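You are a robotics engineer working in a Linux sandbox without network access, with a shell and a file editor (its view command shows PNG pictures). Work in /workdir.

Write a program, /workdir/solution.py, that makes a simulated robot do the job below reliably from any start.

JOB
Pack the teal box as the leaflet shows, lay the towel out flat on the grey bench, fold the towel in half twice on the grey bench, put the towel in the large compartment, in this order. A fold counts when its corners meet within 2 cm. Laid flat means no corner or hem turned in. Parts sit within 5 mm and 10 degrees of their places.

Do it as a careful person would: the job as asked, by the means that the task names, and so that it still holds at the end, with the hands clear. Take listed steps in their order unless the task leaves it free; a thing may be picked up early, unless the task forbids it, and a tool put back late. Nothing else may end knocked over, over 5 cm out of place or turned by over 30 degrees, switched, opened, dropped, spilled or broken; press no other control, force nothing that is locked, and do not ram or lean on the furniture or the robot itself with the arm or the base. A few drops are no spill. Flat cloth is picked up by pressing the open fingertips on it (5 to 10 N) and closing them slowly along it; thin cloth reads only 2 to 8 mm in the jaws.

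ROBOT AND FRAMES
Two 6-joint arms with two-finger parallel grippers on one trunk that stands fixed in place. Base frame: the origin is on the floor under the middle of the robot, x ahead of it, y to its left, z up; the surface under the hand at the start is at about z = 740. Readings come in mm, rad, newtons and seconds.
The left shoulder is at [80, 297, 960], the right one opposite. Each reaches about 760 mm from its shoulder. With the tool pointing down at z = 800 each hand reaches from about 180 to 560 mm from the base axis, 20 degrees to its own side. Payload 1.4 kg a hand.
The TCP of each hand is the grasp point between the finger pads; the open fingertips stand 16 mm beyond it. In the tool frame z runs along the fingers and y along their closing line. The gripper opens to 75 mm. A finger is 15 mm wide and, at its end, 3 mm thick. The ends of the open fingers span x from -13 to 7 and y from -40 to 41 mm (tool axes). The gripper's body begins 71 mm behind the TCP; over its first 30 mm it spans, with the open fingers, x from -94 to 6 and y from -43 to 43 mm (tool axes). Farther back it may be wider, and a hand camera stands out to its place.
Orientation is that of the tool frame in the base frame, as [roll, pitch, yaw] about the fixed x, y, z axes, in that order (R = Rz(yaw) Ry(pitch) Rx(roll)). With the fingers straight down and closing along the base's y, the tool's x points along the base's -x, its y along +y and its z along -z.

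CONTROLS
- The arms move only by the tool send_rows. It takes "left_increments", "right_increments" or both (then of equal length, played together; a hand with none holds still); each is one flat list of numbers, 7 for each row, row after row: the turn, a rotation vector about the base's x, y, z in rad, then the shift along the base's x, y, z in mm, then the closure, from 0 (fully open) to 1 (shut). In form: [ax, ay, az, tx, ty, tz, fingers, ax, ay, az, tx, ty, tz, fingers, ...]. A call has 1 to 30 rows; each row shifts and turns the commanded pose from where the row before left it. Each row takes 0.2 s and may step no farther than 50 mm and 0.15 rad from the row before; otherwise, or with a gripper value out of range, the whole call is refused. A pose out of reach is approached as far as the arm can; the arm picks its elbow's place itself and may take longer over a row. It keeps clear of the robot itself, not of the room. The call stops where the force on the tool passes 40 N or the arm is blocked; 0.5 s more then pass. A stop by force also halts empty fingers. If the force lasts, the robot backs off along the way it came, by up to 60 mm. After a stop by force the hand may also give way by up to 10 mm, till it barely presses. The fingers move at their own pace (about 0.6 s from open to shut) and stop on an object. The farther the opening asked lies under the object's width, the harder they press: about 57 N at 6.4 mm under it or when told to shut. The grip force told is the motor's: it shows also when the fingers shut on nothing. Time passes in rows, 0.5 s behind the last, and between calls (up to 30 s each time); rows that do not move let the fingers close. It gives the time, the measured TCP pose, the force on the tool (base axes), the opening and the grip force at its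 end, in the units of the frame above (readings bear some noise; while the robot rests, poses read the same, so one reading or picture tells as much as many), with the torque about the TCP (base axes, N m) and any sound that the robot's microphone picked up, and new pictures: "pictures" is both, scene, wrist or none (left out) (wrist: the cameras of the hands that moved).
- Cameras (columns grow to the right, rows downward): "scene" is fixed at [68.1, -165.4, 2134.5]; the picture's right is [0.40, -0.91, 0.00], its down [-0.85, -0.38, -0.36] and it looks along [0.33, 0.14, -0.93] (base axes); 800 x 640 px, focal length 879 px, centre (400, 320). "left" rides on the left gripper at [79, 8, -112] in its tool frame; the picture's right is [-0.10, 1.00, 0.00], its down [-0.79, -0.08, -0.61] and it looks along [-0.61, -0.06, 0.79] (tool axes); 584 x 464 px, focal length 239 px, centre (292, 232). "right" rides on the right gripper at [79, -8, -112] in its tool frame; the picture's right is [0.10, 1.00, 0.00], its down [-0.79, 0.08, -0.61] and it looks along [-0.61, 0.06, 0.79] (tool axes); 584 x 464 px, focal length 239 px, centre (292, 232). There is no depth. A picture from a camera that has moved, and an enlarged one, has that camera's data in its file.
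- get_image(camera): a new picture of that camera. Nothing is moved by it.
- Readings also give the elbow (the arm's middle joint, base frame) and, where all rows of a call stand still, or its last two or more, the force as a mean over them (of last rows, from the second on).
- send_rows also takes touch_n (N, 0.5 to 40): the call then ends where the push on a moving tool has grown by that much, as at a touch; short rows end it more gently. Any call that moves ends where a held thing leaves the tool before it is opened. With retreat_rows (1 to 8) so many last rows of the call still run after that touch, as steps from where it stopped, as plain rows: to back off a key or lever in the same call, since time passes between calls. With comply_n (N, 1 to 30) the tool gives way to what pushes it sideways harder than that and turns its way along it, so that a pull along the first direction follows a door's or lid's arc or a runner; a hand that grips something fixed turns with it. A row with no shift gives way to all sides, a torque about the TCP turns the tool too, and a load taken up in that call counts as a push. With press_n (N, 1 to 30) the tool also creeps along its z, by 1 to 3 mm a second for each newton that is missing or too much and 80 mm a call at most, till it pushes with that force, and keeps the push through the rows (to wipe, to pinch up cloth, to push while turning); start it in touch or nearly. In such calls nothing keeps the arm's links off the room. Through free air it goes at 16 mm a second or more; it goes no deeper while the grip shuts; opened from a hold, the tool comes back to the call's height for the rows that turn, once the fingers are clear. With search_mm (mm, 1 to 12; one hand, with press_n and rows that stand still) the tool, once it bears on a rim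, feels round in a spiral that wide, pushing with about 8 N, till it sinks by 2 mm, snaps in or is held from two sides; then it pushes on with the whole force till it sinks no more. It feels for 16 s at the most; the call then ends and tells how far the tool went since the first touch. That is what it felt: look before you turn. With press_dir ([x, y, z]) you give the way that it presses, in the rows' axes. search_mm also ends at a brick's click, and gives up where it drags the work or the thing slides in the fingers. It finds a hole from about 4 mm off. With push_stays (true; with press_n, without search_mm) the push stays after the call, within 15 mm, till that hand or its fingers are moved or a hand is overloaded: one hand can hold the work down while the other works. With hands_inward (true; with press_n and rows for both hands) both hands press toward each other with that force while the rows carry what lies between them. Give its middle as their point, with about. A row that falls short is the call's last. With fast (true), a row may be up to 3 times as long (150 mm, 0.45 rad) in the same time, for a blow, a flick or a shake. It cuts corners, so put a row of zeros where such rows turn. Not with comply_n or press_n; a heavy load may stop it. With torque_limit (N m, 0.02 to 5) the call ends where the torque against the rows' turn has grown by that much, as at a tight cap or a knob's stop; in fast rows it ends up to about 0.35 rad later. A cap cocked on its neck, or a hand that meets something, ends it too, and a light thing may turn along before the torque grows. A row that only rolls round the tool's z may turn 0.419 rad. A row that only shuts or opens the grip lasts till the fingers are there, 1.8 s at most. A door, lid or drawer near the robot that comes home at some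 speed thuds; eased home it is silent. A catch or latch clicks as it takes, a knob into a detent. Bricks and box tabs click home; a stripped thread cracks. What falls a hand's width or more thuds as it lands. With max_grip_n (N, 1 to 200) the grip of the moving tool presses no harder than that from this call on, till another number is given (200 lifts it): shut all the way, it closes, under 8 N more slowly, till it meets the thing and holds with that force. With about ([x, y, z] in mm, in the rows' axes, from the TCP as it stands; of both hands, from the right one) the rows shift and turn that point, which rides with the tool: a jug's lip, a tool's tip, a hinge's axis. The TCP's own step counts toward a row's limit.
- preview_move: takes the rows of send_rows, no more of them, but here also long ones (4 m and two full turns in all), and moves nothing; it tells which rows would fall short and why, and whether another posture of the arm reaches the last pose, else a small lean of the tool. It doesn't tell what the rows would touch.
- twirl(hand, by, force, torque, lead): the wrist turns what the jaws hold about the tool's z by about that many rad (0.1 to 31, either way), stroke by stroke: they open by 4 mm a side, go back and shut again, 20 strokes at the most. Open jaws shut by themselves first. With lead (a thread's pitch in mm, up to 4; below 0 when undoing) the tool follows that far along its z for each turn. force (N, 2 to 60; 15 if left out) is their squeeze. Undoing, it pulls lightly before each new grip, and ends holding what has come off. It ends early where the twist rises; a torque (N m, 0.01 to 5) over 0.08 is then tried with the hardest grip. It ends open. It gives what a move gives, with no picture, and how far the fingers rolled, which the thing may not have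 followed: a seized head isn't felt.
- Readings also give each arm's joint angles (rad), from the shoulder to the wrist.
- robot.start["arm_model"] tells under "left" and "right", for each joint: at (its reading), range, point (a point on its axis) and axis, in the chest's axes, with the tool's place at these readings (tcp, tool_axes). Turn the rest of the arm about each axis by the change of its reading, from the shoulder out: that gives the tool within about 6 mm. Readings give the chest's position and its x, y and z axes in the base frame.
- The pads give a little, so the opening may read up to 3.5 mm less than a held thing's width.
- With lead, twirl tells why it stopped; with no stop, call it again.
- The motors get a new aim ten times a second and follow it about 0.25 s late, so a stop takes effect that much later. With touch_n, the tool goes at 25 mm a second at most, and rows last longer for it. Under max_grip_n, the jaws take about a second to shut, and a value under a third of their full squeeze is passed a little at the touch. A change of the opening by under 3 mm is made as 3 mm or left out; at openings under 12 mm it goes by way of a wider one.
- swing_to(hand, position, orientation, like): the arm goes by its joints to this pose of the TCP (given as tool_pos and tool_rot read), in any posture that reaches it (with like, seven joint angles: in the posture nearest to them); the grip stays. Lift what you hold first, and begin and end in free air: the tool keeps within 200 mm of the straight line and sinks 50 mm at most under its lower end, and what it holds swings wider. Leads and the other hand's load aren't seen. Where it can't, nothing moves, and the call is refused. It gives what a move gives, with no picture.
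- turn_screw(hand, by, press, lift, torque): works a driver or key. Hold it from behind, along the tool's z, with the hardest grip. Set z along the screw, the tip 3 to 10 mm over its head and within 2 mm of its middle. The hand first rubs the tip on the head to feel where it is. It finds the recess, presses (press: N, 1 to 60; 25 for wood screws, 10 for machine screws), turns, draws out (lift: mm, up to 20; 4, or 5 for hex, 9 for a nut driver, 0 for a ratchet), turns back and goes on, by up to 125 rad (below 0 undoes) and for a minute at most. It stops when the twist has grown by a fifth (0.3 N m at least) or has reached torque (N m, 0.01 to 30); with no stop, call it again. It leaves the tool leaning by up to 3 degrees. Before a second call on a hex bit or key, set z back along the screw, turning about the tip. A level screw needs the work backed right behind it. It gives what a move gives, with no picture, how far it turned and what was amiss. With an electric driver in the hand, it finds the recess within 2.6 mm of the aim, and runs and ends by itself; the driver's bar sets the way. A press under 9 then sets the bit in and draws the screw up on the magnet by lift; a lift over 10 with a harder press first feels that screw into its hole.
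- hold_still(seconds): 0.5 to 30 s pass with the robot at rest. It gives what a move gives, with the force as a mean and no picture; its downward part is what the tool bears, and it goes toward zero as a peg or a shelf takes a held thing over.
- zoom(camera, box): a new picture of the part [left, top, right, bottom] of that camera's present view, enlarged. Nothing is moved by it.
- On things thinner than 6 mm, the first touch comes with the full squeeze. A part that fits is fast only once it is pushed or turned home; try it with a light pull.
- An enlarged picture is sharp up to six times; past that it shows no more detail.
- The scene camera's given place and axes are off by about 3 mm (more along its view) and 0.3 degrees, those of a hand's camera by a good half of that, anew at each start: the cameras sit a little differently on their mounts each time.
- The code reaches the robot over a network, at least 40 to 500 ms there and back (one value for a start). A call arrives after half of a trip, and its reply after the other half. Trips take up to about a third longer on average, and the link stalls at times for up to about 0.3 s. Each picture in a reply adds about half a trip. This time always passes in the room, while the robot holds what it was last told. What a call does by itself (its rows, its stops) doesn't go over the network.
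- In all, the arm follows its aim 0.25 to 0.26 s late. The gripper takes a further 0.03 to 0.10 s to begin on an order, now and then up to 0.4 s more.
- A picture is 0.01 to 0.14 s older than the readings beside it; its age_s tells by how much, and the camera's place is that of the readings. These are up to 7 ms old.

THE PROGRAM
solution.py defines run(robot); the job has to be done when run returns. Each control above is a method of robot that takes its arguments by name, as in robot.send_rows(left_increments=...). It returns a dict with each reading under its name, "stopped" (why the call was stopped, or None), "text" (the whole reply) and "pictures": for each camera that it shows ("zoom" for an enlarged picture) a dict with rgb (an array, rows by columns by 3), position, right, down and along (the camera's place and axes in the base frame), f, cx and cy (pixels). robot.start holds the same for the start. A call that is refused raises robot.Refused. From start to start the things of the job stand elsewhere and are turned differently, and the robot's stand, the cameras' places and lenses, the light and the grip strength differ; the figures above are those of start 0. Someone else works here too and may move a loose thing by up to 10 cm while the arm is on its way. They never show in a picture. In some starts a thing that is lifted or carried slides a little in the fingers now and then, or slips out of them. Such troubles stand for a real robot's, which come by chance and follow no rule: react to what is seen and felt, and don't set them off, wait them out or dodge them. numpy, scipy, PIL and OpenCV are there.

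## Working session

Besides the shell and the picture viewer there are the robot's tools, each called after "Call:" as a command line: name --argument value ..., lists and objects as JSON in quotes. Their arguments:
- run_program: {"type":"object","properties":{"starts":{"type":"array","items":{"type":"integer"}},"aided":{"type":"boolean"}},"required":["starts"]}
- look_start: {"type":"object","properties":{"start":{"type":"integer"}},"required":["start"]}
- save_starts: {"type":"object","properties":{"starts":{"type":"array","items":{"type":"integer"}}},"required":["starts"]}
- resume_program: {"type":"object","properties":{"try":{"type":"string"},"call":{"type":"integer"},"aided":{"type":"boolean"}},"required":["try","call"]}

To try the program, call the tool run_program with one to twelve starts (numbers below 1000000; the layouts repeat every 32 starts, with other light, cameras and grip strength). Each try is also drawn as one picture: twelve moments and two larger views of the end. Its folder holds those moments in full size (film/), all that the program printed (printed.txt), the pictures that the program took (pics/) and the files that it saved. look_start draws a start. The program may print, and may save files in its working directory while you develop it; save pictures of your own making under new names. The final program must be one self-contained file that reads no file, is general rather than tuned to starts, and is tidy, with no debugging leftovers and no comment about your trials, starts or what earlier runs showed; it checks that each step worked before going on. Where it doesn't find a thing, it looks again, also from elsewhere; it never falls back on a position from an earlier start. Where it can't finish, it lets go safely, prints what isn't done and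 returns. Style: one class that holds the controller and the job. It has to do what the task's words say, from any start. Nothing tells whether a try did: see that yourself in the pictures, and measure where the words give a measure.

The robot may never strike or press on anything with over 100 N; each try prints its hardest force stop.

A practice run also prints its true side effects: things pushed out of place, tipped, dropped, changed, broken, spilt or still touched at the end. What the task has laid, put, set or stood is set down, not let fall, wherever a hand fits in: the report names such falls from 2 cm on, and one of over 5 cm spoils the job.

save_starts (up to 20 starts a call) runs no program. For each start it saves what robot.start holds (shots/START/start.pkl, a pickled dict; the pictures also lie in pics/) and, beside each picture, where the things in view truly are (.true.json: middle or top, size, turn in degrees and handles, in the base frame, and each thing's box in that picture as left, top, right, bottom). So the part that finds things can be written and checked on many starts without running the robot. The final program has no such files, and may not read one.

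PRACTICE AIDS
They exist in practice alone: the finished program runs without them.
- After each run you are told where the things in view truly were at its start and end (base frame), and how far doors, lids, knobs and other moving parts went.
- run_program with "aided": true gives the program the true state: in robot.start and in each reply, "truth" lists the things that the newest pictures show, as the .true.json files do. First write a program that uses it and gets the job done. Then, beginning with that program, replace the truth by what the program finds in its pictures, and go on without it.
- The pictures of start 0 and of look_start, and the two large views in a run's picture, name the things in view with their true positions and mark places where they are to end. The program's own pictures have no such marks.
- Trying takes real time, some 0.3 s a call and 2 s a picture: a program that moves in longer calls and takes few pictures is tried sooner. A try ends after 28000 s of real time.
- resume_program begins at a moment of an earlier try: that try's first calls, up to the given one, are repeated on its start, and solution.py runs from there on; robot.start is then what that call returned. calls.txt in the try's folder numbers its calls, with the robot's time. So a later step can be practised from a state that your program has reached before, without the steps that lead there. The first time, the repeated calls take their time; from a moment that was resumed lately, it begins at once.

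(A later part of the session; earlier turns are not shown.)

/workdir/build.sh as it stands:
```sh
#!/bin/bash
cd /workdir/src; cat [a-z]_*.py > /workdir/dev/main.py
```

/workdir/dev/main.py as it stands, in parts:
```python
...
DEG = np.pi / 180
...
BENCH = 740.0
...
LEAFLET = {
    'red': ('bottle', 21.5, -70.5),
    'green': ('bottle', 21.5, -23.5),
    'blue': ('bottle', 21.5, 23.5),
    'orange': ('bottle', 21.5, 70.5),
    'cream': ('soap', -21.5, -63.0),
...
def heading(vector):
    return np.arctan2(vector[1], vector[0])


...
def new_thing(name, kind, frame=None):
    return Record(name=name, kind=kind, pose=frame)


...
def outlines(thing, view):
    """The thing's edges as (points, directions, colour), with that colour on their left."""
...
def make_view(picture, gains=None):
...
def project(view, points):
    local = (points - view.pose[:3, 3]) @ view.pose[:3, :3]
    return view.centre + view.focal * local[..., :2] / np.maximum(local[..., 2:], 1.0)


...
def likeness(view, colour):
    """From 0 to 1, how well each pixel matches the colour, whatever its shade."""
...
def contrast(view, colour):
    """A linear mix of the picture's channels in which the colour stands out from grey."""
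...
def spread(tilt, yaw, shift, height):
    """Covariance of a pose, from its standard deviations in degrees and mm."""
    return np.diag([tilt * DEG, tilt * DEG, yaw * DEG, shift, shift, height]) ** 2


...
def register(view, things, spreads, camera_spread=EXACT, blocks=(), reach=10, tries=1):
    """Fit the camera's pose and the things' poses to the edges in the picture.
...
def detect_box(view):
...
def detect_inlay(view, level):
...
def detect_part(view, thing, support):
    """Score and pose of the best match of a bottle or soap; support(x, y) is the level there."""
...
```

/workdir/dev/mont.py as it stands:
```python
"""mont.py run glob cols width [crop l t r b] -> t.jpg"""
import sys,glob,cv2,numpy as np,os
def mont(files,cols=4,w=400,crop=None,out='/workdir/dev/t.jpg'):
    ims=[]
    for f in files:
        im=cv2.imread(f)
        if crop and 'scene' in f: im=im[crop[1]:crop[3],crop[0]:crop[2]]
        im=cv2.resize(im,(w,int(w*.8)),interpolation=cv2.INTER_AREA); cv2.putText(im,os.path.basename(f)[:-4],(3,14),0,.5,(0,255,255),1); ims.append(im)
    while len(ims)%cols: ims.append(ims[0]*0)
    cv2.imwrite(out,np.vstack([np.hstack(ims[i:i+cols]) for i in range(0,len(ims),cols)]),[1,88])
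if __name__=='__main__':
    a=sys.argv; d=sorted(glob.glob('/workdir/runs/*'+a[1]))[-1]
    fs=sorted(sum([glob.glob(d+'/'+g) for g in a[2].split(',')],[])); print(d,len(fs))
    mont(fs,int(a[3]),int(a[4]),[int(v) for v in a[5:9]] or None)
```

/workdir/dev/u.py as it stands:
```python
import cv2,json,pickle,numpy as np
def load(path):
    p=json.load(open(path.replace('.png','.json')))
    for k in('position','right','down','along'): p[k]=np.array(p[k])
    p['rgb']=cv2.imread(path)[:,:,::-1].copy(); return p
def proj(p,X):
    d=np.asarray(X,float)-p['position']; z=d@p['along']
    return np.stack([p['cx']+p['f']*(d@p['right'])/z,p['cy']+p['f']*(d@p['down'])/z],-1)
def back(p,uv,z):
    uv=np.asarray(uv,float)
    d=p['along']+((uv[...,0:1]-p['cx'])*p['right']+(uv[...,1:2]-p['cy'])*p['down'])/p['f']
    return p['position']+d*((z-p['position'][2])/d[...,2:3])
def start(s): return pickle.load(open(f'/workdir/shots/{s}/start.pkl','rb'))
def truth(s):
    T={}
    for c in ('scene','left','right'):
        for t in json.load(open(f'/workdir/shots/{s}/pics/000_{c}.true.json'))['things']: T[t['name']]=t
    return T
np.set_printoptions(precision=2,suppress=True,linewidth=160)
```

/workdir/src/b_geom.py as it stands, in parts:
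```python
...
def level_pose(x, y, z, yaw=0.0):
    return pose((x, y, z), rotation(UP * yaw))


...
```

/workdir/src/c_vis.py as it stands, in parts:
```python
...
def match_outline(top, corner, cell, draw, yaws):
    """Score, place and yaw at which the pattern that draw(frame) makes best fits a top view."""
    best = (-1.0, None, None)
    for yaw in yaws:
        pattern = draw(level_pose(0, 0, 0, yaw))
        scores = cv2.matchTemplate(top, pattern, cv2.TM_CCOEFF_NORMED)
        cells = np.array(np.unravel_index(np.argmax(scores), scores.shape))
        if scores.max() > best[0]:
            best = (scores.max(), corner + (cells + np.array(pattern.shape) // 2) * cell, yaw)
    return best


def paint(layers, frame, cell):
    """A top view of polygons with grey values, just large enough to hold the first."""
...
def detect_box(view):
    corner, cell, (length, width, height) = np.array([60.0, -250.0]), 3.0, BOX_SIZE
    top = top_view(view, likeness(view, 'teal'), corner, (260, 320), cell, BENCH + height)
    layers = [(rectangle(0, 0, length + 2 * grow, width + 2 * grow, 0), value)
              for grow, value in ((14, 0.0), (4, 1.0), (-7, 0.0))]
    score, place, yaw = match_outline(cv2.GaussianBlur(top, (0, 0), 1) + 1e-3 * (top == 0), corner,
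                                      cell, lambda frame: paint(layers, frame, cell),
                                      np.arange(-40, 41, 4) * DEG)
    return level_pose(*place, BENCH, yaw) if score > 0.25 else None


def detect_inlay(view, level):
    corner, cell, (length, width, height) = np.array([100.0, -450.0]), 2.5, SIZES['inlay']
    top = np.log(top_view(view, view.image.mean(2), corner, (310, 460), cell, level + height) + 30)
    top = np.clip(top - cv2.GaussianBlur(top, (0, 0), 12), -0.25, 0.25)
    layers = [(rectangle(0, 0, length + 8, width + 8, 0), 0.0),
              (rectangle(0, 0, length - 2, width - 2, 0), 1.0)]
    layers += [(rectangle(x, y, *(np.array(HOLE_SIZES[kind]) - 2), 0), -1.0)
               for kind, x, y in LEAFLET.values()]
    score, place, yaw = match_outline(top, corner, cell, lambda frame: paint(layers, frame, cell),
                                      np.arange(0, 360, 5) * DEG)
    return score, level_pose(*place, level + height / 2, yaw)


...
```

Call:
run_program --starts '[0,1,8,13,21,30]'

```text
start 0: the program ran to its end; ended at 4 s after 2 calls; force stops 0; side effects: none; picture: runs/010_start0/film.png
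truly, at the start (base frame, mm): foam inlay middle [635.0, 134.0, 750.0], turned 85.0 degrees; orange lotion bottle middle [376.0, 214.0, 772.0], turned 136.0 degrees; blue lotion bottle middle [534.0, 235.0, 772.0], turned -24.0 degrees; green lotion bottle middle [272.0, 22.0, 772.0], turned -104.0 degrees; red lotion bottle middle [483.0, 174.0, 772.0], turned 137.0 degrees; purple wrapped soap middle [333.0, 145.0, 762.0], turned 62.0 degrees; pink wrapped soap middle [491.0, 114.0, 762.0], turned 138.0 degrees; cream wrapped soap middle [290.0, 210.0, 762.0], turned 22.0 degrees; towel middle [428.0, -43.0, 762.0], its own corners [[413.0, 33.0, 766.0], [473.0, -33.0, 743.0], [455.0, 34.0, 743.0], [333.0, -156.0, 744.0]], 27% lying open; grey bench top [595.0, -230.0, 740.0], turned -90.0 degrees; large compartment top [392.0, 380.0, 744.0], turned -90.0 degrees; teal box middle [440.0, 380.0, 758.0], turned -90.0 degrees; pink sample box middle [445.0, 605.0, 748.0], turned 0.0 degrees; white mailer right inner wall middle [310.0, 621.0, 741.0], turned to 0.0 degrees (shut 90.0, open 0.0)
truly, at the end (base frame, mm): foam inlay middle [635.0, 134.0, 750.0], turned 85.0 degrees; orange lotion bottle middle [376.0, 214.0, 772.0], turned 136.0 degrees; blue lotion bottle middle [534.0, 235.0, 772.0], turned -24.0 degrees; green lotion bottle middle [272.0, 22.0, 772.0], turned -104.0 degrees; red lotion bottle middle [483.0, 174.0, 772.0], turned 137.0 degrees; purple wrapped soap middle [333.0, 145.0, 762.0], turned 62.0 degrees; pink wrapped soap middle [491.0, 114.0, 762.0], turned 138.0 degrees; cream wrapped soap middle [290.0, 210.0, 762.0], turned 22.0 degrees; towel middle [428.0, -43.0, 762.0], its own corners [[413.0, 33.0, 766.0], [473.0, -33.0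, 743.0], [455.0, 34.0, 743.0], [333.0, -156.0, 744.0]], 27% lying open; grey bench top [595.0, -230.0, 740.0], turned -90.0 degrees; large compartment top [392.0, 380.0, 744.0], turned -90.0 degrees; white mailer right inner wall middle [310.0, 621.0, 741.0], turned to 0.0 degrees (shut 90.0, open 0.0); white mailer right wall top middle [310.0, 655.0, 741.0], turned to 0.0 degrees (shut 90.0, open 0.0); white mailer right outer wall middle [310.0, 690.0, 741.0], turned to -0.0 degrees (shut 90.0, open 0.0); white mailer right back ear middle [396.0, 700.0, 741.0], turned to 0.0 degrees (shut 90.0, open 0.0); pink sample box middle [445.0, 605.0, 748.0], turned 0.0 degrees
truly, parts that move: white mailer right inner wall turns from 90 (shut) to 0 (open) degrees: 0 at the start, 0 to 0 on the way, 0 at the end; white mailer right wall top turns from 90 (shut) to 0 (open) degrees: 0 at the start, 0 to 0 on the way, 0 at the end; white mailer right outer wall turns from 90 (shut) to 0 (open) degrees: -0 at the start, -0 to -0 on the way, -0 at the end; white mailer right back ear turns from 90 (shut) to 0 (open) degrees: 0 at the start, 0 to 0 on the way, 0 at the end

start 1: the program ran to its end; ended at 4 s after 2 calls; force stops 0; side effects: none; picture: runs/010_start1/film.png
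truly, at the start (base frame, mm): foam inlay middle [609.0, 97.0, 750.0], turned -83.0 degrees; orange lotion bottle middle [320.0, 7.0, 772.0], turned -13.0 degrees; blue lotion bottle middle [515.0, 74.0, 772.0], turned -130.0 degrees; green lotion bottle middle [488.0, 140.0, 772.0], turned 9.0 degrees; red lotion bottle middle [395.0, 97.0, 772.0], turned 72.0 degrees; purple wrapped soap middle [434.0, 173.0, 762.0], turned -12.0 degrees; pink wrapped soap middle [322.0, 150.0, 762.0], turned 94.0 degrees; cream wrapped soap middle [367.0, 169.0, 762.0], turned -87.0 degrees; towel middle [447.0, -83.0, 762.0], its own corners [[423.0, -16.0, 775.0], [490.0, -78.0, 742.0], [474.0, -8.0, 743.0], [332.0, -158.0, 743.0]], 24% lying open; grey bench top [645.0, -280.0, 740.0], turned -90.0 degrees; large compartment top [442.0, 330.0, 744.0], turned -90.0 degrees; teal box middle [490.0, 330.0, 758.0], turned -90.0 degrees
truly, at the end (base frame, mm): foam inlay middle [609.0, 97.0, 750.0], turned -83.0 degrees; orange lotion bottle middle [320.0, 7.0, 772.0], turned -13.0 degrees; blue lotion bottle middle [515.0, 74.0, 772.0], turned -130.0 degrees; green lotion bottle middle [488.0, 140.0, 772.0], turned 9.0 degrees; red lotion bottle middle [395.0, 97.0, 772.0], turned 72.0 degrees; purple wrapped soap middle [434.0, 173.0, 762.0], turned -12.0 degrees; pink wrapped soap middle [322.0, 150.0, 762.0], turned 94.0 degrees; cream wrapped soap middle [367.0, 169.0, 762.0], turned -87.0 degrees; towel middle [447.0, -83.0, 762.0], its own corners [[423.0, -16.0, 775.0], [490.0, -78.0, 742.0], [474.0, -8.0, 743.0], [332.0, -158.0, 743.0]], 24% lying open; grey bench top [645.0, -280.0, 740.0], turned -90.0 degrees; large compartment top [442.0, 330.0, 744.0], turned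 -90.0 degrees; white mailer right inner wall middle [360.0, 571.0, 741.0], turned to 0.0 degrees (shut 90.0, open 0.0); pink sample box middle [495.0, 555.0, 748.0], turned 0.0 degrees
truly, parts that move: white mailer right inner wall turns from 90 (shut) to 0 (open) degrees: 0 at the start, 0 to 0 on the way, 0 at the end

start 8: the program ran to its end; ended at 4 s after 2 calls; force stops 0; side effects: none; picture: runs/010_start8/film.png
truly, at the start (base frame, mm): foam inlay middle [610.0, -97.0, 750.0], turned 81.0 degrees; orange lotion bottle middle [313.0, 56.0, 772.0], turned 119.0 degrees; blue lotion bottle middle [508.0, 26.0, 772.0], turned -91.0 degrees; green lotion bottle middle [451.0, 30.0, 772.0], turned -93.0 degrees; red lotion bottle middle [391.0, 20.0, 772.0], turned -101.0 degrees; purple wrapped soap middle [427.0, 146.0, 762.0], turned -4.0 degrees; pink wrapped soap middle [484.0, 125.0, 762.0], turned -110.0 degrees; cream wrapped soap middle [407.0, 89.0, 762.0], turned -168.0 degrees; towel middle [428.0, -143.0, 762.0], its own corners [[413.0, -67.0, 766.0], [473.0, -133.0, 743.0], [455.0, -66.0, 743.0], [333.0, -256.0, 744.0]], 27% lying open; grey bench top [595.0, -330.0, 740.0], turned -90.0 degrees; large compartment top [392.0, 280.0, 744.0], turned -90.0 degrees; teal box middle [440.0, 280.0, 758.0], turned -90.0 degrees; yellow t-shirt middle [497.0, -540.0, 762.0], its own corners (two of the hem, then the upper outer ends) [[446.0, -563.0, 743.0], [501.0, -534.0, 742.0], [529.0, -602.0, 741.0], [453.0, -425.0, 741.0]], the middle of its top edge [542.0, -505.0, 742.0], 22% lying open; white mailer right inner wall middle [310.0, 521.0, 741.0], turned to 0.0 degrees (shut 90.0, open 0.0); pink sample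 box middle [445.0, 505.0, 748.0], turned 0.0 degrees
truly, at the end (base frame, mm): foam inlay middle [610.0, -97.0, 750.0], turned 81.0 degrees; orange lotion bottle middle [313.0, 56.0, 772.0], turned 119.0 degrees; blue lotion bottle middle [508.0, 26.0, 772.0], turned -91.0 degrees; green lotion bottle middle [451.0, 30.0, 772.0], turned -93.0 degrees; red lotion bottle middle [391.0, 20.0, 772.0], turned -101.0 degrees; purple wrapped soap middle [427.0, 146.0, 762.0], turned -4.0 degrees; pink wrapped soap middle [484.0, 125.0, 762.0], turned -110.0 degrees; cream wrapped soap middle [407.0, 89.0, 762.0], turned -168.0 degrees; towel middle [428.0, -143.0, 762.0], its own corners [[413.0, -67.0, 766.0], [473.0, -133.0, 743.0], [455.0, -66.0, 743.0], [333.0, -256.0, 744.0]], 27% lying open; grey bench top [595.0, -330.0, 740.0], turned -90.0 degrees; large compartment top [392.0, 280.0, 744.0], turned -90.0 degrees; white mailer right inner wall middle [310.0, 521.0, 741.0], turned to 0.0 degrees (shut 90.0, open 0.0); pink sample box middle [445.0, 505.0, 748.0], turned 0.0 degrees; white mailer right lid wing middle [485.0, 610.0, 741.0], turned to 0.0 degrees (shut 90.0, open 0.0); yellow t-shirt middle [497.0, -540.0, 762.0], its own corners (two of the hem, then the upper outer ends) [[446.0, -563.0, 743.0], [501.0, -534.0, 742.0], [529.0, -602.0, 741.0], [453.0, -425.0, 741.0]], the middle of its top edge [542.0, -505.0, 742.0], 22% lying open
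truly, parts that move: white mailer right inner wall turns from 90 (shut) to 0 (open) degrees: 0 at the start, 0 to 0 on the way, 0 at the end; white mailer right lid wing turns from 90 (shut) to 0 (open) degrees: 0 at the start, 0 to 0 on the way, 0 at the end

start 13: the program ran to its end; ended at 5 s after 2 calls; force stops 0; side effects: none; picture: runs/010_start13/film.png
truly, at the start (base frame, mm): foam inlay middle [635.0, 195.0, 750.0], turned -90.0 degrees; orange lotion bottle middle [375.0, 201.0, 772.0], turned -8.0 degrees; blue lotion bottle middle [318.0, 107.0, 772.0], turned 100.0 degrees; green lotion bottle middle [711.0, 201.0, 772.0], turned -10.0 degrees; red lotion bottle middle [321.0, 281.0, 772.0], turned 2.0 degrees; purple wrapped soap middle [428.0, 163.0, 762.0], turned -75.0 degrees; pink wrapped soap middle [548.0, 237.0, 762.0], turned 113.0 degrees; cream wrapped soap middle [429.0, 280.0, 762.0], turned -82.0 degrees; towel middle [478.0, 7.0, 762.0], its own corners [[463.0, 83.0, 766.0], [523.0, 17.0, 743.0], [505.0, 84.0, 743.0], [383.0, -106.0, 744.0]], 27% lying open; grey bench top [645.0, -180.0, 740.0], turned -90.0 degrees; large compartment top [442.0, 430.0, 744.0], turned -90.0 degrees; teal box middle [490.0, 430.0, 758.0], turned -90.0 degrees
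truly, at the end (base frame, mm): foam inlay middle [635.0, 195.0, 750.0], turned -90.0 degrees; orange lotion bottle middle [375.0, 201.0, 772.0], turned -8.0 degrees; blue lotion bottle middle [318.0, 107.0, 772.0], turned 100.0 degrees; green lotion bottle middle [711.0, 201.0, 772.0], turned -10.0 degrees; red lotion bottle middle [321.0, 281.0, 772.0], turned 2.0 degrees; purple wrapped soap middle [428.0, 163.0, 762.0], turned -75.0 degrees; pink wrapped soap middle [548.0, 237.0, 762.0], turned 113.0 degrees; cream wrapped soap middle [429.0, 280.0, 762.0], turned -82.0 degrees; towel middle [478.0, 7.0, 762.0], its own corners [[463.0, 83.0, 766.0], [523.0, 17.0, 743.0], [505.0, 84.0, 743.0], [383.0, -106.0, 744.0]], 27% lying open; grey bench top [645.0, -180.0, 740.0], turned -90.0 degrees; large compartment top [442.0, 430.0, 744.0], turned -90.0 degrees; white mailer right front ear middle [273.0, 750.0, 741.0], turned to -0.0 degrees (shut 90.0, open 0.0); white mailer right inner wall middle [360.0, 671.0, 741.0], turned to 0.0 degrees (shut 90.0, open 0.0); white mailer right wall top middle [360.0, 705.0, 741.0], turned to 0.0 degrees (shut 90.0, open 0.0); white mailer right outer wall middle [360.0, 740.0, 741.0], turned to -0.0 degrees (shut 90.0, open 0.0); white mailer front wall middle [272.0, 860.0, 741.0], turned to 0.0 degrees (shut 90.0, open 0.0)
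truly, parts that move: white mailer right front ear turns from 90 (shut) to 0 (open) degrees: -0 at the start, -0 to -0 on the way, -0 at the end; white mailer right inner wall turns from 90 (shut) to 0 (open) degrees: 0 at the start, 0 to 0 on the way, 0 at the end; white mailer right wall top turns from 90 (shut) to 0 (open) degrees: 0 at the start, 0 to 0 on the way, 0 at the end; white mailer right outer wall turns from 90 (shut) to 0 (open) degrees: -0 at the start, -0 to -0 on the way, -0 at the end; white mailer front wall turns from 90 (shut) to 0 (open) degrees: 0 at the start, 0 to 0 on the way, 0 at the end

start 21: the program ran to its end; ended at 4 s after 2 calls; force stops 0; side effects: none; picture: runs/010_start21/film.png
truly, at the start (base frame, mm): foam inlay middle [596.0, -48.0, 750.0], turned -99.0 degrees; orange lotion bottle middle [462.0, 114.0, 772.0], turned -37.0 degrees; blue lotion bottle middle [470.0, 12.0, 772.0], turned -63.0 degrees; green lotion bottle middle [695.0, 63.0, 772.0], turned -159.0 degrees; red lotion bottle middle [272.0, -31.0, 772.0], turned 56.0 degrees; purple wrapped soap middle [384.0, 108.0, 762.0], turned 39.0 degrees; pink wrapped soap middle [408.0, 29.0, 762.0], turned -109.0 degrees; cream wrapped soap middle [301.0, 128.0, 762.0], turned -78.0 degrees; towel middle [428.0, -143.0, 762.0], its own corners [[413.0, -67.0, 766.0], [473.0, -133.0, 743.0], [455.0, -66.0, 743.0], [333.0, -256.0, 744.0]], 27% lying open; grey bench top [595.0, -330.0, 740.0], turned -90.0 degrees; large compartment top [392.0, 280.0, 744.0], turned -90.0 degrees; teal box middle [440.0, 280.0, 758.0], turned -90.0 degrees
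truly, at the end (base frame, mm): foam inlay middle [596.0, -48.0, 750.0], turned -99.0 degrees; orange lotion bottle middle [462.0, 114.0, 772.0], turned -37.0 degrees; blue lotion bottle middle [470.0, 12.0, 772.0], turned -63.0 degrees; green lotion bottle middle [695.0, 63.0, 772.0], turned -159.0 degrees; red lotion bottle middle [272.0, -31.0, 772.0], turned 56.0 degrees; purple wrapped soap middle [384.0, 108.0, 762.0], turned 39.0 degrees; pink wrapped soap middle [408.0, 29.0, 762.0], turned -109.0 degrees; cream wrapped soap middle [301.0, 128.0, 762.0], turned -78.0 degrees; towel middle [428.0, -143.0, 762.0], its own corners [[413.0, -67.0, 766.0], [473.0, -133.0, 743.0], [455.0, -66.0, 743.0], [333.0, -256.0, 744.0]], 27% lying open; grey bench top [595.0, -330.0, 740.0], turned -90.0 degrees; large compartment top [392.0, 280.0, 744.0], turned -90.0 degrees; pink sample box middle [445.0, 505.0, 748.0], turned 0.0 degrees; yellow t-shirt middle [497.0, -540.0, 762.0], its own corners (two of the hem, then the upper outer ends) [[446.0, -563.0, 743.0], [501.0, -534.0, 742.0], [529.0, -602.0, 741.0], [453.0, -425.0, 741.0]], the middle of its top edge [542.0, -505.0, 742.0], 22% lying open

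start 30: the program ran to its end; ended at 3 s after 2 calls; force stops 0; side effects: none; picture: runs/010_start30/film.png
truly, at the start (base frame, mm): foam inlay middle [498.0, 170.0, 750.0], turned -88.0 degrees; orange lotion bottle middle [176.0, 182.0, 772.0], turned -73.0 degrees; blue lotion bottle middle [398.0, 187.0, 772.0], turned -164.0 degrees; green lotion bottle middle [369.0, 237.0, 772.0], turned 70.0 degrees; red lotion bottle middle [312.0, 273.0, 772.0], turned -176.0 degrees; purple wrapped soap middle [304.0, 175.0, 762.0], turned -91.0 degrees; pink wrapped soap middle [237.0, 261.0, 762.0], turned 90.0 degrees; cream wrapped soap middle [174.0, 242.0, 762.0], turned -158.0 degrees; towel middle [290.0, -27.0, 762.0], its own corners [[270.0, 46.0, 762.0], [332.0, -18.0, 742.0], [307.0, 50.0, 743.0], [195.0, -127.0, 743.0]], 24% lying open; grey bench top [495.0, -180.0, 740.0], turned -90.0 degrees; large compartment top [292.0, 430.0, 744.0], turned -90.0 degrees; yellow t-shirt middle [397.0, -390.0, 762.0], its own corners (two of the hem, then the upper outer ends) [[346.0, -413.0, 743.0], [401.0, -384.0, 742.0], [429.0, -452.0, 741.0], [353.0, -275.0, 741.0]], the middle of its top edge [442.0, -355.0, 742.0], 22% lying open; teal box middle [340.0, 430.0, 758.0], turned -90.0 degrees; gift box leaflet middle [682.0, 336.0, 873.0], turned -97.0 degrees
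truly, at the end (base frame, mm): foam inlay middle [498.0, 170.0, 750.0], turned -88.0 degrees; orange lotion bottle middle [176.0, 182.0, 772.0], turned -73.0 degrees; blue lotion bottle middle [398.0, 187.0, 772.0], turned -164.0 degrees; green lotion bottle middle [369.0, 237.0, 772.0], turned 70.0 degrees; red lotion bottle middle [312.0, 273.0, 772.0], turned -176.0 degrees; purple wrapped soap middle [304.0, 175.0, 762.0], turned -91.0 degrees; pink wrapped soap middle [237.0, 261.0, 762.0], turned 90.0 degrees; cream wrapped soap middle [174.0, 242.0, 762.0], turned -158.0 degrees; towel middle [290.0, -27.0, 762.0], its own corners [[270.0, 46.0, 762.0], [332.0, -18.0, 742.0], [307.0, 50.0, 743.0], [195.0, -127.0, 743.0]], 24% lying open; grey bench top [495.0, -180.0, 740.0], turned -90.0 degrees; large compartment top [292.0, 430.0, 744.0], turned -90.0 degrees; pink sample box middle [345.0, 655.0, 748.0], turned 0.0 degrees; teal box middle [340.0, 430.0, 758.0], turned -90.0 degrees; folded yellow t-shirt middle [340.0, -795.0, 771.0], turned -89.0 degrees; folded yellow t-shirt middle [350.0, -791.0, 750.0], turned -91.0 degrees; yellow t-shirt middle [397.0, -390.0, 762.0], its own corners (two of the hem, then the upper outer ends) [[346.0, -413.0, 743.0], [401.0, -384.0, 742.0], [429.0, -452.0, 741.0], [353.0, -275.0, 741.0]], the middle of its top edge [442.0, -355.0, 742.0], 22% lying open
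```

```bash
cd /workdir; python - <<'E'
import sys,glob; sys.path.insert(0,'dev')
from mont import mont
fs=[sorted(glob.glob(f'runs/010_start{s}/pics/*scene.png'))[-1] for s in (0,1,8,13,21,30)]
print(fs); mont(fs,3,640)
E
sed -i 's/cv2.GaussianBlur(top, (0, 0), 1) + 1e-3 \* (top == 0), corner,/cv2.GaussianBlur(top, (0, 0), 1), corner,/' src/c_vis.py; ./build.sh
```

```text
['runs/010_start0/pics/002_scene.png', 'runs/010_start1/pics/002_scene.png', 'runs/010_start8/pics/002_scene.png', 'runs/010_start13/pics/002_scene.png', 'runs/010_start21/pics/002_scene.png', 'runs/010_start30/pics/002_scene.png']
```

View /workdir/dev/t.jpg

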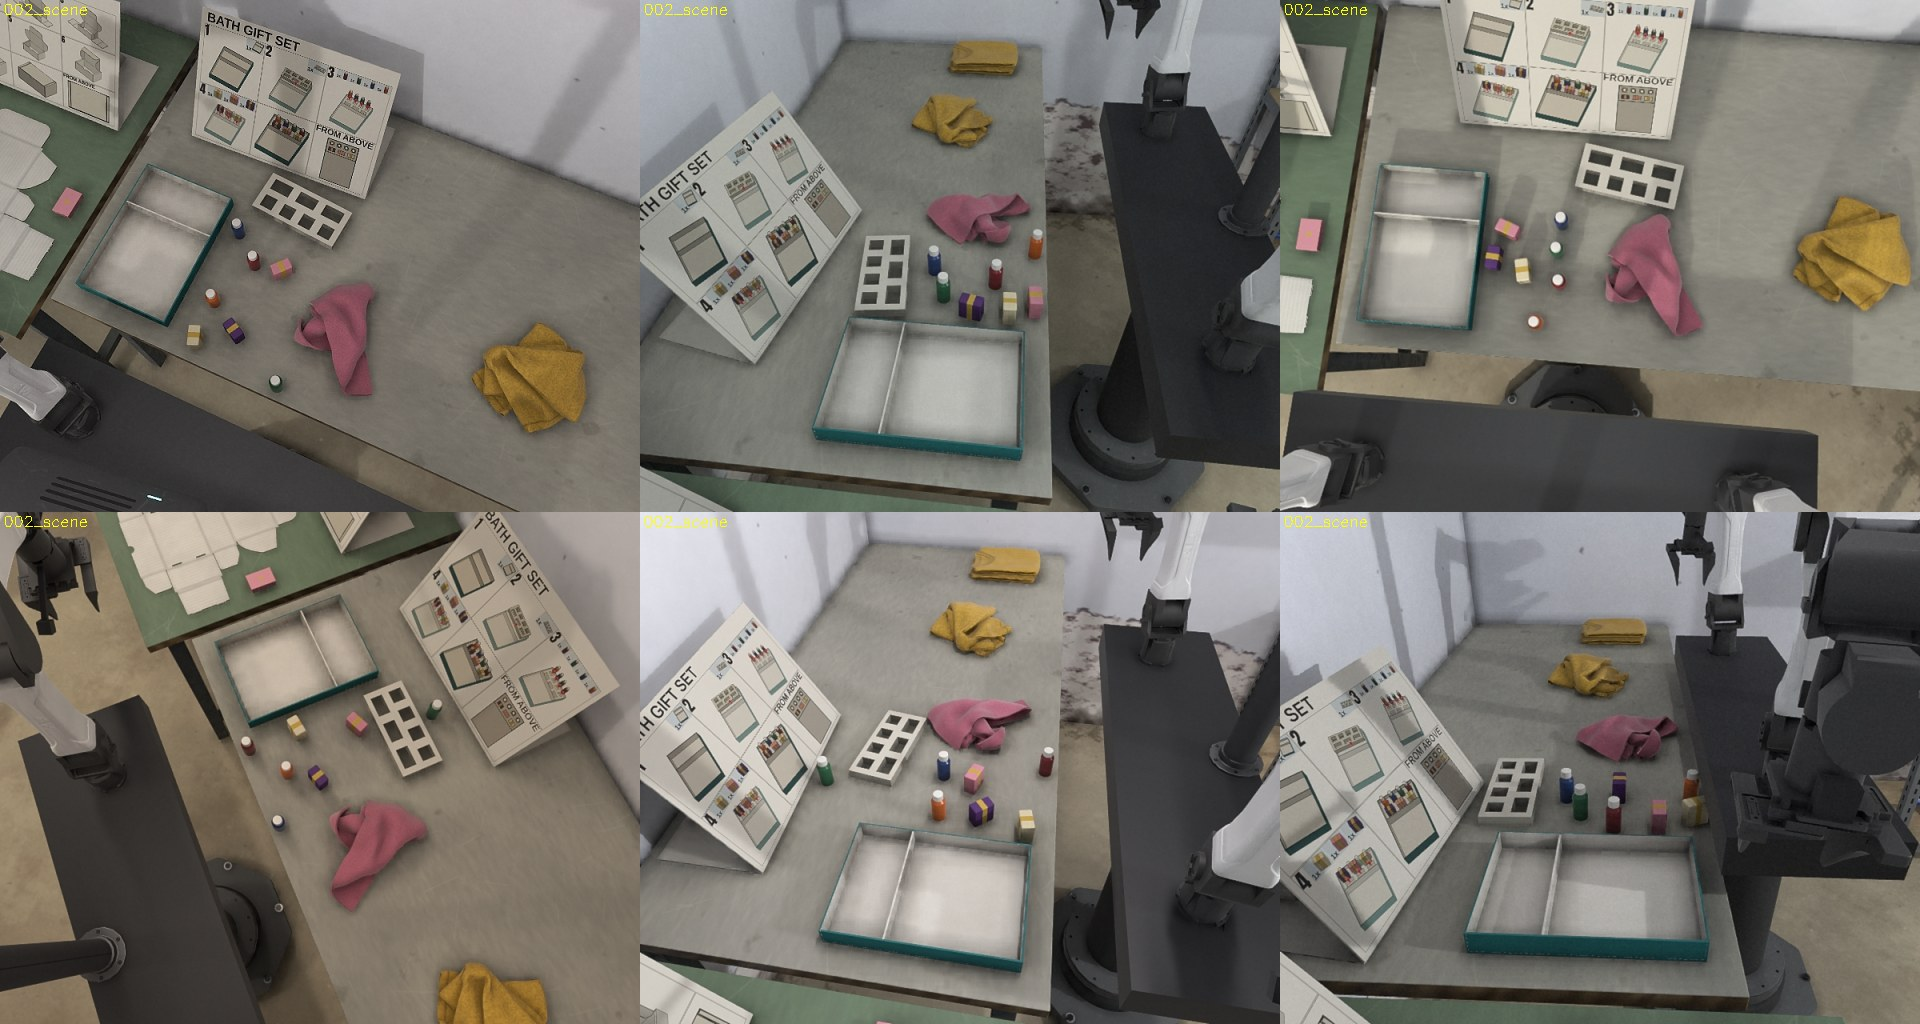

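```bash
cd /workdir; cat > dev/tv1.py <<'E'
import sys,glob,time; sys.path.insert(0,'/workdir/dev')
from main import *
from u import load,truth
def tpose(T,name):
    t=[v for k,v in T.items() if k.startswith(name) and ('soap' in k or 'bottle' in k or 'inlay' in k or 'teal' in k)][0]
    return np.array(t['centre']),t['yaw']
def draw(view,things,im):
    for t in things:
        for p,d,c in outlines(t,view):
            for u in project(view,p): cv2.circle(im,tuple(np.int32(u*2*16+16)),8,(0,255,255),-1,shift=4)
if __name__=='__main__':
  for s in map(int,sys.argv[1:]):
    f=sorted(glob.glob(f'/workdir/runs/010_start{s}/pics/*scene.png'))
    p=load(f[-1] if f else f'/workdir/shots/{s}/pics/000_scene.png'); T=truth(s); v=make_view(p)
    t0=time.time(); box=detect_box(v); sc,inl=detect_inlay(v,BENCH); t1=time.time()
    th=[new_thing('box','box',box),new_thing('inlay','inlay',inl)]; out=[]
    for n,(k,x,y) in LEAFLET.items():
        t=new_thing(n,k); s_,t.pose=detect_part(v,t,lambda x,y:BENCH if 100<x<760 and -400<y<box[1,3]+130 else None); out.append(round(float(s_),2))
        if t.pose is not None: th.append(t)
    t2=time.time()
    r=register(v,th,[spread(.01,3,6,.01)]*2+[spread(.01,8,4,.01)]*(len(th)-2),reach=5); t3=time.time()
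    print(s,'inlay',round(float(sc),2),out,'t',np.round([t1-t0,t2-t1,t3-t2],1))
    for t,P,c,h in zip(th,r.poses,r.counts,r.shares):
        try: c0,yaw=tpose(T,'teal' if t.name=='box' else 'foam' if t.name=='inlay' else t.name)
        except IndexError: continue
        t.pose=P; print('   ',t.name,(P[:3,3]-c0).round(1),round(float((np.degrees(heading(P[:,0]))-yaw)%180-90),1),round(P[2,2],2),c,round(h,2))
    im=cv2.resize(p['rgb'][:,:,::-1],None,fx=2,fy=2); draw(v,th,im); cv2.imwrite(f'/workdir/dev/o{s}.jpg',im)
E
python dev/tv1.py 0 1 8 13 21 30
```

```text
0 inlay 0.82 [0.67, 0.44, 0.0, 0.0, 0.66, 0.63, 0.58] t [0.2 1.5 0.1]
    box [  47.5 -341.7  -18. ] -34.8 1.0 457 0.03
    inlay [-3.6 -8.  -0. ] -0.5 1.0 402 1.0
    red [-3.  -6.8 -0. ] -48.1 1.0 93 1.0
    green [ 0.8 -1.   0. ] 10.2 1.0 108 0.8
    cream [-3.  -5.6 -0. ] 1.7 1.0 138 0.96
    pink [-3.2 -6.7 -0. ] -1.5 1.0 141 1.0
    purple [-2.7 -5.4 -0. ] -3.5 1.0 138 0.82
1 inlay 0.8 [0.75, 0.76, 0.71, 0.78, 0.67, 0.54, 0.61] t [0.2 1.7 0.1]
    box [-222.4 -276.3  -18. ] -28.8 1.0 442 0.04
    inlay [ 5.8 -0.9 -0. ] 0.9 1.0 419 1.0
    red [ 6.2 -3.5 -0. ] 16.8 1.0 83 0.98
    green [ 6.7 -2.9 -0. ] 81.1 1.0 101 0.98
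    blue [ 6.1 -3.4 -0. ] 44.2 1.0 89 1.0
    orange [ 7.1 -4.4 -0. ] -74.0 1.0 83 1.0
    cream [ 5.6 -3.3 -0. ] -0.3 1.0 138 1.0
    pink [ 5.8 -2.9 -0. ] -1.1 1.0 139 1.0
    purple [ 6.2 -2.8 -0. ] 5.5 1.0 139 0.78
8 inlay 0.83 [0.46, 0.43, 0.39, 0.27, 0.71, 0.61, 0.63] t [0.2 2.4 0.1]
    box [ 65.9 184.3 -18. ] -10.5 1.0 391 0.02
    inlay [-2.3  5.3  0. ] -0.3 1.0 419 1.0
    red [0.3 7.2 0. ] 13.4 1.0 109 0.93
    green [-0.2  6.2  0. ] 0.7 1.0 107 0.81
    blue [-0.9  5.8 -0. ] 0.9 1.0 101 1.0
    orange [-1.1  8.2  0. ] -29.9 1.0 110 1.0
    cream [-1.5  6.7  0. ] -0.8 1.0 137 0.97
    pink [-1.4  6.2 -0. ] -1.8 1.0 138 1.0
    purple [-1.2  6.6 -0. ] 0.0 1.0 137 0.86
13 inlay 0.88 [0.27, 0.54, 0.22, 0.53, 0.0, 0.59, 0.52] t [0.2 0.9 0.1]
    box [   2.7 -311.8  -18. ] -31.2 1.0 444 0.08
    inlay [-1.3 -6.8  0. ] -0.1 1.0 399 1.0
    red [229.9 -59.8  -0. ] 88.8 1.0 49 0.75
    green [ 1.1 -5.4 -0. ] -80.0 1.0 93 0.94
    blue [-2.2 -5.1 -0. ] -11.5 1.0 88 0.86
    orange [-1.9 -5.   0. ] -81.8 1.0 94 0.97
    pink [-1.4 -6.2 -0. ] -2.0 1.0 76 1.0
    purple [-1.8 -4.8 -0. ] -8.9 1.0 137 0.69
21 inlay 0.85 [0.64, 0.0, 0.66, 0.0, 0.0, 0.19, 0.0] t [0.2 0.7 0.1]
    box [ 196.6 -390.2  -18. ] -11.6 1.0 441 0.02
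    inlay [ 4.9 -6.6  0. ] 0.1 1.0 391 1.0
    red [ 3.5 -7.3 -0. ] 30.5 1.0 102 0.98
    blue [ 5.  -7.9 -0. ] -23.4 1.0 101 0.94
    pink [ -25.4 -137.1    0. ] 8.7 1.0 140 0.49
30 inlay 0.86 [0.19, 0.0, 0.0, 0.0, 0.0, 0.17, 0.0] t [0.2 0.6 0.1]
    box [ 228.4 -403.9  -18. ] -23.6 1.0 440 0.05
    inlay [-10.7  -5.4  -0. ] -0.9 1.0 372 0.98
    red [ -61.9 -343.1   -0. ] 86.5 1.0 102 0.34
    pink [ 126.2 -303.7    0. ] 42.6 1.0 139 0.31
```

```bash
cd /workdir; python - <<'E'
s=open('src/c_vis.py').read()
s=s.replace("""        scores = cv2.matchTemplate(top, pattern, cv2.TM_CCOEFF_NORMED)
""","""        scores = cv2.matchTemplate(top, pattern, cv2.TM_CCOEFF) / (pattern.var() * pattern.size)
""")
s=s.replace("""    top = np.clip(top - cv2.GaussianBlur(top, (0, 0), 12), -0.25, 0.25)""","""    top = np.clip((top - cv2.GaussianBlur(top, (0, 0), 12)) / 0.15, -1, 1)""")
s=s.replace("""    score, place, yaw = match_outline(cv2.GaussianBlur(top, (0, 0), 1), corner,
                                      cell, lambda frame: paint(layers, frame, cell),
                                      np.arange(-40, 41, 4) * DEG)
    return level_pose(*place, BENCH, yaw) if score > 0.25 else None""","""    score, place, yaw = match_outline(top, corner, cell, lambda frame: paint(layers, frame, cell),
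                                      np.arange(-40, 41, 4) * DEG)
    print('box', score)  #dbg
    return level_pose(*place, BENCH, yaw) if score > 0.02 else None""")
open('src/c_vis.py','w').write(s)
E
./build.sh; python dev/tv1.py 0 1 8 13 21 30
```

```text
box 0.37555146
0 inlay 0.9 [0.67, 0.44, 0.64, 0.67, 0.72, 0.63, 0.58] t [0.2 1.8 0.2]
    box [ -2.5  -5.9 -18. ] -0.2 1.0 468 0.91
    inlay [-3.6 -8.  -0. ] -0.5 1.0 419 1.0
    red [-3.  -6.8 -0. ] -45.8 1.0 94 1.0
    green [ 0.8 -1.   0. ] 10.2 1.0 108 0.8
    blue [-1.8 -5.7  0. ] -66.4 1.0 94 1.0
    orange [-3.1 -5.9  0. ] -45.9 1.0 97 0.99
    cream [-3.  -5.6 -0. ] 2.4 1.0 138 0.96
    pink [-3.2 -6.7 -0. ] -1.5 1.0 141 1.0
    purple [-2.7 -5.4 -0. ] -3.5 1.0 138 0.81
box 0.29252508
1 inlay 0.82 [0.75, 0.76, 0.71, 0.78, 0.67, 0.54, 0.61] t [0.2 1.6 0.1]
    box [  4.3  -2.8 -18. ] 0.4 1.0 468 0.98
    inlay [ 5.8 -0.9 -0. ] 0.9 1.0 419 1.0
    red [ 6.5 -3.6 -0. ] 13.0 1.0 102 0.99
    green [ 6.7 -2.9 -0. ] 81.1 1.0 101 0.98
    blue [ 6.1 -3.4 -0. ] 44.3 1.0 89 1.0
    orange [ 7.1 -4.5 -0. ] -73.8 1.0 102 1.0
    cream [ 5.6 -3.3 -0. ] -0.3 1.0 138 1.0
    pink [ 5.8 -2.9 -0. ] -1.2 1.0 139 1.0
    purple [ 6.2 -2.8 -0. ] 5.4 1.0 139 0.79
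box 0.19961898
8 inlay 0.91 [0.46, 0.43, 0.39, 0.27, 0.71, 0.61, 0.63] t [0.2 1.6 0.1]
    box [ -1.    6.4 -18. ] -0.1 1.0 468 0.98
    inlay [-2.3  5.3  0. ] -0.3 1.0 419 1.0
    red [0.4 7.2 0. ] 13.3 1.0 109 0.93
    green [-0.2  6.2  0. ] 0.7 1.0 107 0.81
    blue [-0.9  5.8 -0. ] 0.9 1.0 101 1.0
    orange [-1.1  8.2  0. ] -29.8 1.0 110 1.0
    cream [-1.5  6.7  0. ] -0.9 1.0 137 0.97
    pink [-1.4  6.2 -0. ] -1.8 1.0 138 1.0
    purple [-1.2  6.6 -0. ] 0.0 1.0 137 0.86
box 0.29111844
13 inlay 0.88 [0.53, 0.54, 0.22, 0.53, 0.55, 0.59, 0.52] t [0.2 2.  0.1]
    box [ -1.6  -5.  -18. ] -0.1 1.0 468 0.8
    inlay [-1.3 -6.8  0. ] -0.1 1.0 419 1.0
    red [-2.2 -4.3 -0. ] 88.2 1.0 100 0.96
    green [ 1.1 -5.4 -0. ] -80.1 1.0 93 0.94
    blue [-1.4 -4.8  0. ] -13.0 1.0 106 0.81
    orange [-1.9 -4.9  0. ] -81.6 1.0 100 0.97
    cream [-1.7 -3.7  0. ] 3.1 1.0 139 0.86
    pink [-1.4 -5.8 -0. ] -1.1 1.0 139 1.0
    purple [-1.8 -4.8 -0. ] -8.9 1.0 137 0.69
box 0.2903889
21 inlay 0.88 [0.64, 0.72, 0.66, 0.74, 0.59, 0.5, 0.59] t [0.2 1.4 0.1]
    box [  3.2  -4.6 -18. ] 0.1 1.0 468 1.0
    inlay [ 4.9 -6.6  0. ] 0.1 1.0 419 1.0
    red [ 3.5 -7.4 -0. ] 30.5 1.0 102 0.98
    green [ 5.9 -7.7 -0. ] 72.7 1.0 99 0.99
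    blue [ 5.  -7.9 -0. ] -23.3 1.0 101 0.94
    orange [ 3.6 -6.3 -0. ] -51.4 1.0 100 1.0
    cream [ 4.  -3.7  0. ] -2.6 1.0 138 0.93
    pink [ 3.9 -6.  -0. ] 0.6 1.0 140 1.0
    purple [ 3.4 -5.2 -0. ] 7.4 1.0 141 0.77
box 0.2641182
30 inlay 0.83 [0.65, 0.67, 0.66, 0.49, 0.71, 0.43, 0.33] t [0.2 2.2 0.1]
    box [ -7.4  -5.  -18. ] -0.5 1.0 468 0.96
    inlay [-10.7  -5.5  -0. ] -0.9 1.0 419 0.98
    red [-8.7 -6.3 -0. ] 83.2 1.0 94 0.97
    green [-8.3 -7.2 -0. ] 15.2 1.0 101 0.94
    blue [-9.8 -7.7 -0. ] 72.6 1.0 80 1.0
    orange [-10.2  -8.7 -19. ] 54.1 0.0 78 0.91
    cream [-8.4 -4.4 -0. ] -4.9 1.0 140 0.66
    pink [-8.5 -4.2 -0. ] -2.0 1.0 138 1.0
    purple [-8.9 -4.  -0. ] -1.5 1.0 111 0.81
```

```bash
cd /workdir; cat > dev/tv2.py <<'E'
import sys,glob; sys.path.insert(0,'/workdir/dev')
from main import *
from u import load,truth
from tv1 import tpose
rows=[]
for s,n in ((0,'green'),(13,'purple'),(13,'blue'),(30,'orange'),(8,'orange'),(21,'purple')):
    p=load(sorted(glob.glob(f'/workdir/runs/010_start{s}/pics/*scene.png'))[-1]); v=make_view(p); c,_=tpose(truth(s),n)
    u=project(v,c).astype(int); w=np.s_[u[1]-25:u[1]+25,u[0]-25:u[0]+25]
    o=cv2.imread(f'/workdir/dev/o{s}.jpg')[2*u[1]-50:2*u[1]+50,2*u[0]-50:2*u[0]+50]
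    g=lambda a: cv2.cvtColor(np.uint8(np.clip(a,0,255)),cv2.COLOR_GRAY2BGR)
    ims=[p['rgb'][w][:,:,::-1],o,g(likeness(v,n)[w]*255),g(contrast(v,n)[w]*3+80)]
    rows.append(np.vstack([cv2.resize(i,(200,200),interpolation=cv2.INTER_NEAREST) for i in ims]))
cv2.imwrite('/workdir/dev/t.jpg',np.hstack(rows))
E
python dev/tv2.py
```

```text
(no output)
```

View /workdir/dev/t.jpg

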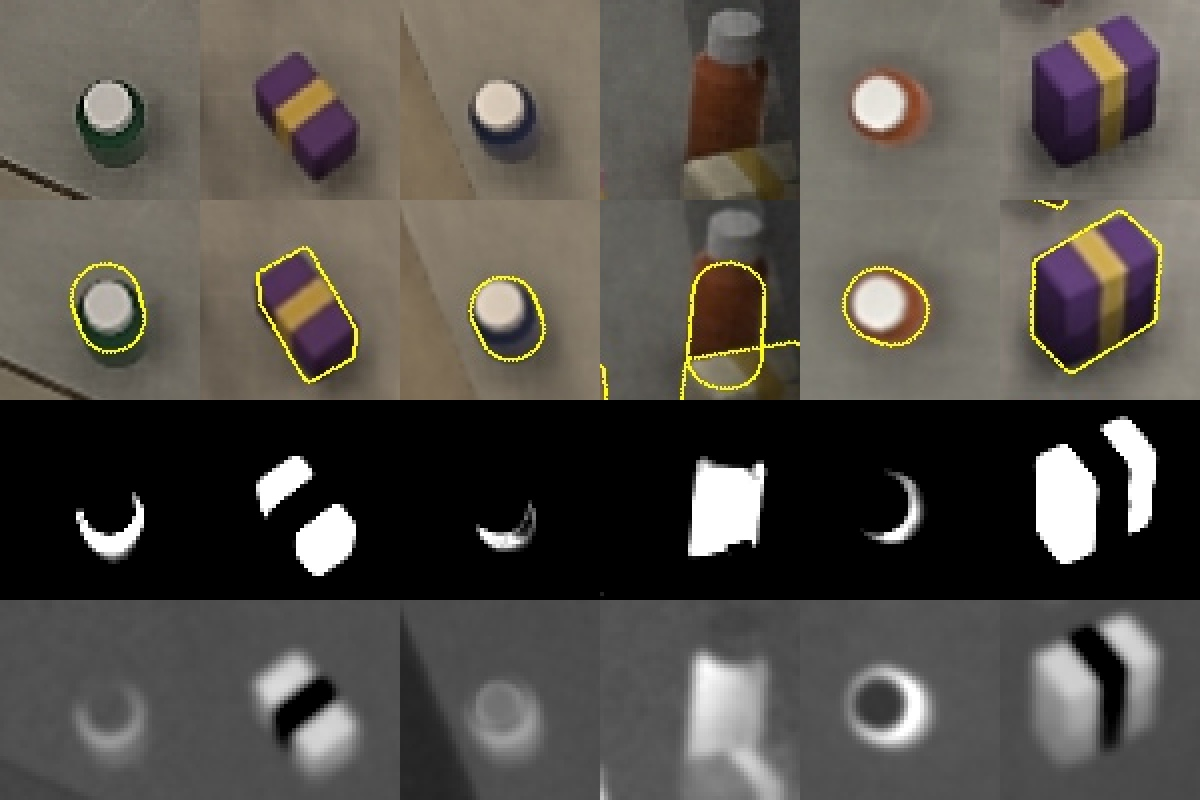

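```bash
cd /workdir; ls runs/007_start4/pics | head -50 | tr '\n' ' '; python - <<'E'
import sys,glob; sys.path.insert(0,'dev')
from mont import mont
fs=sorted(glob.glob('runs/007_start4/pics/*left.png')); print(len(fs)); mont(fs[1:20:4][:4]+sorted(glob.glob('runs/007_start6/pics/*left.png'))[2:12:6],3,584)
E
```

```text
000_left.json 000_left.png 000_right.json 000_right.png 000_scene.json 000_scene.png 001_scene.json 001_scene.png 006_left.json 006_left.png 009_left.json 009_left.png 013_left.json 013_left.png 017_left.json 017_left.png 020_left.json 020_left.png 024_left.json 024_left.png 028_left.json 028_left.png 031_left.json 031_left.png 035_left.json 035_left.png 038_left.json 038_left.png 042_left.json 042_left.png 046_left.json 046_left.png 049_left.json 049_left.png 053_left.json 053_left.png 056_left.json 056_left.png 060_left.json 060_left.png 064_left.json 064_left.png 067_left.json 067_left.png 072_right.json 072_right.png 076_right.json 076_right.png 080_right.json 080_right.png 19
```

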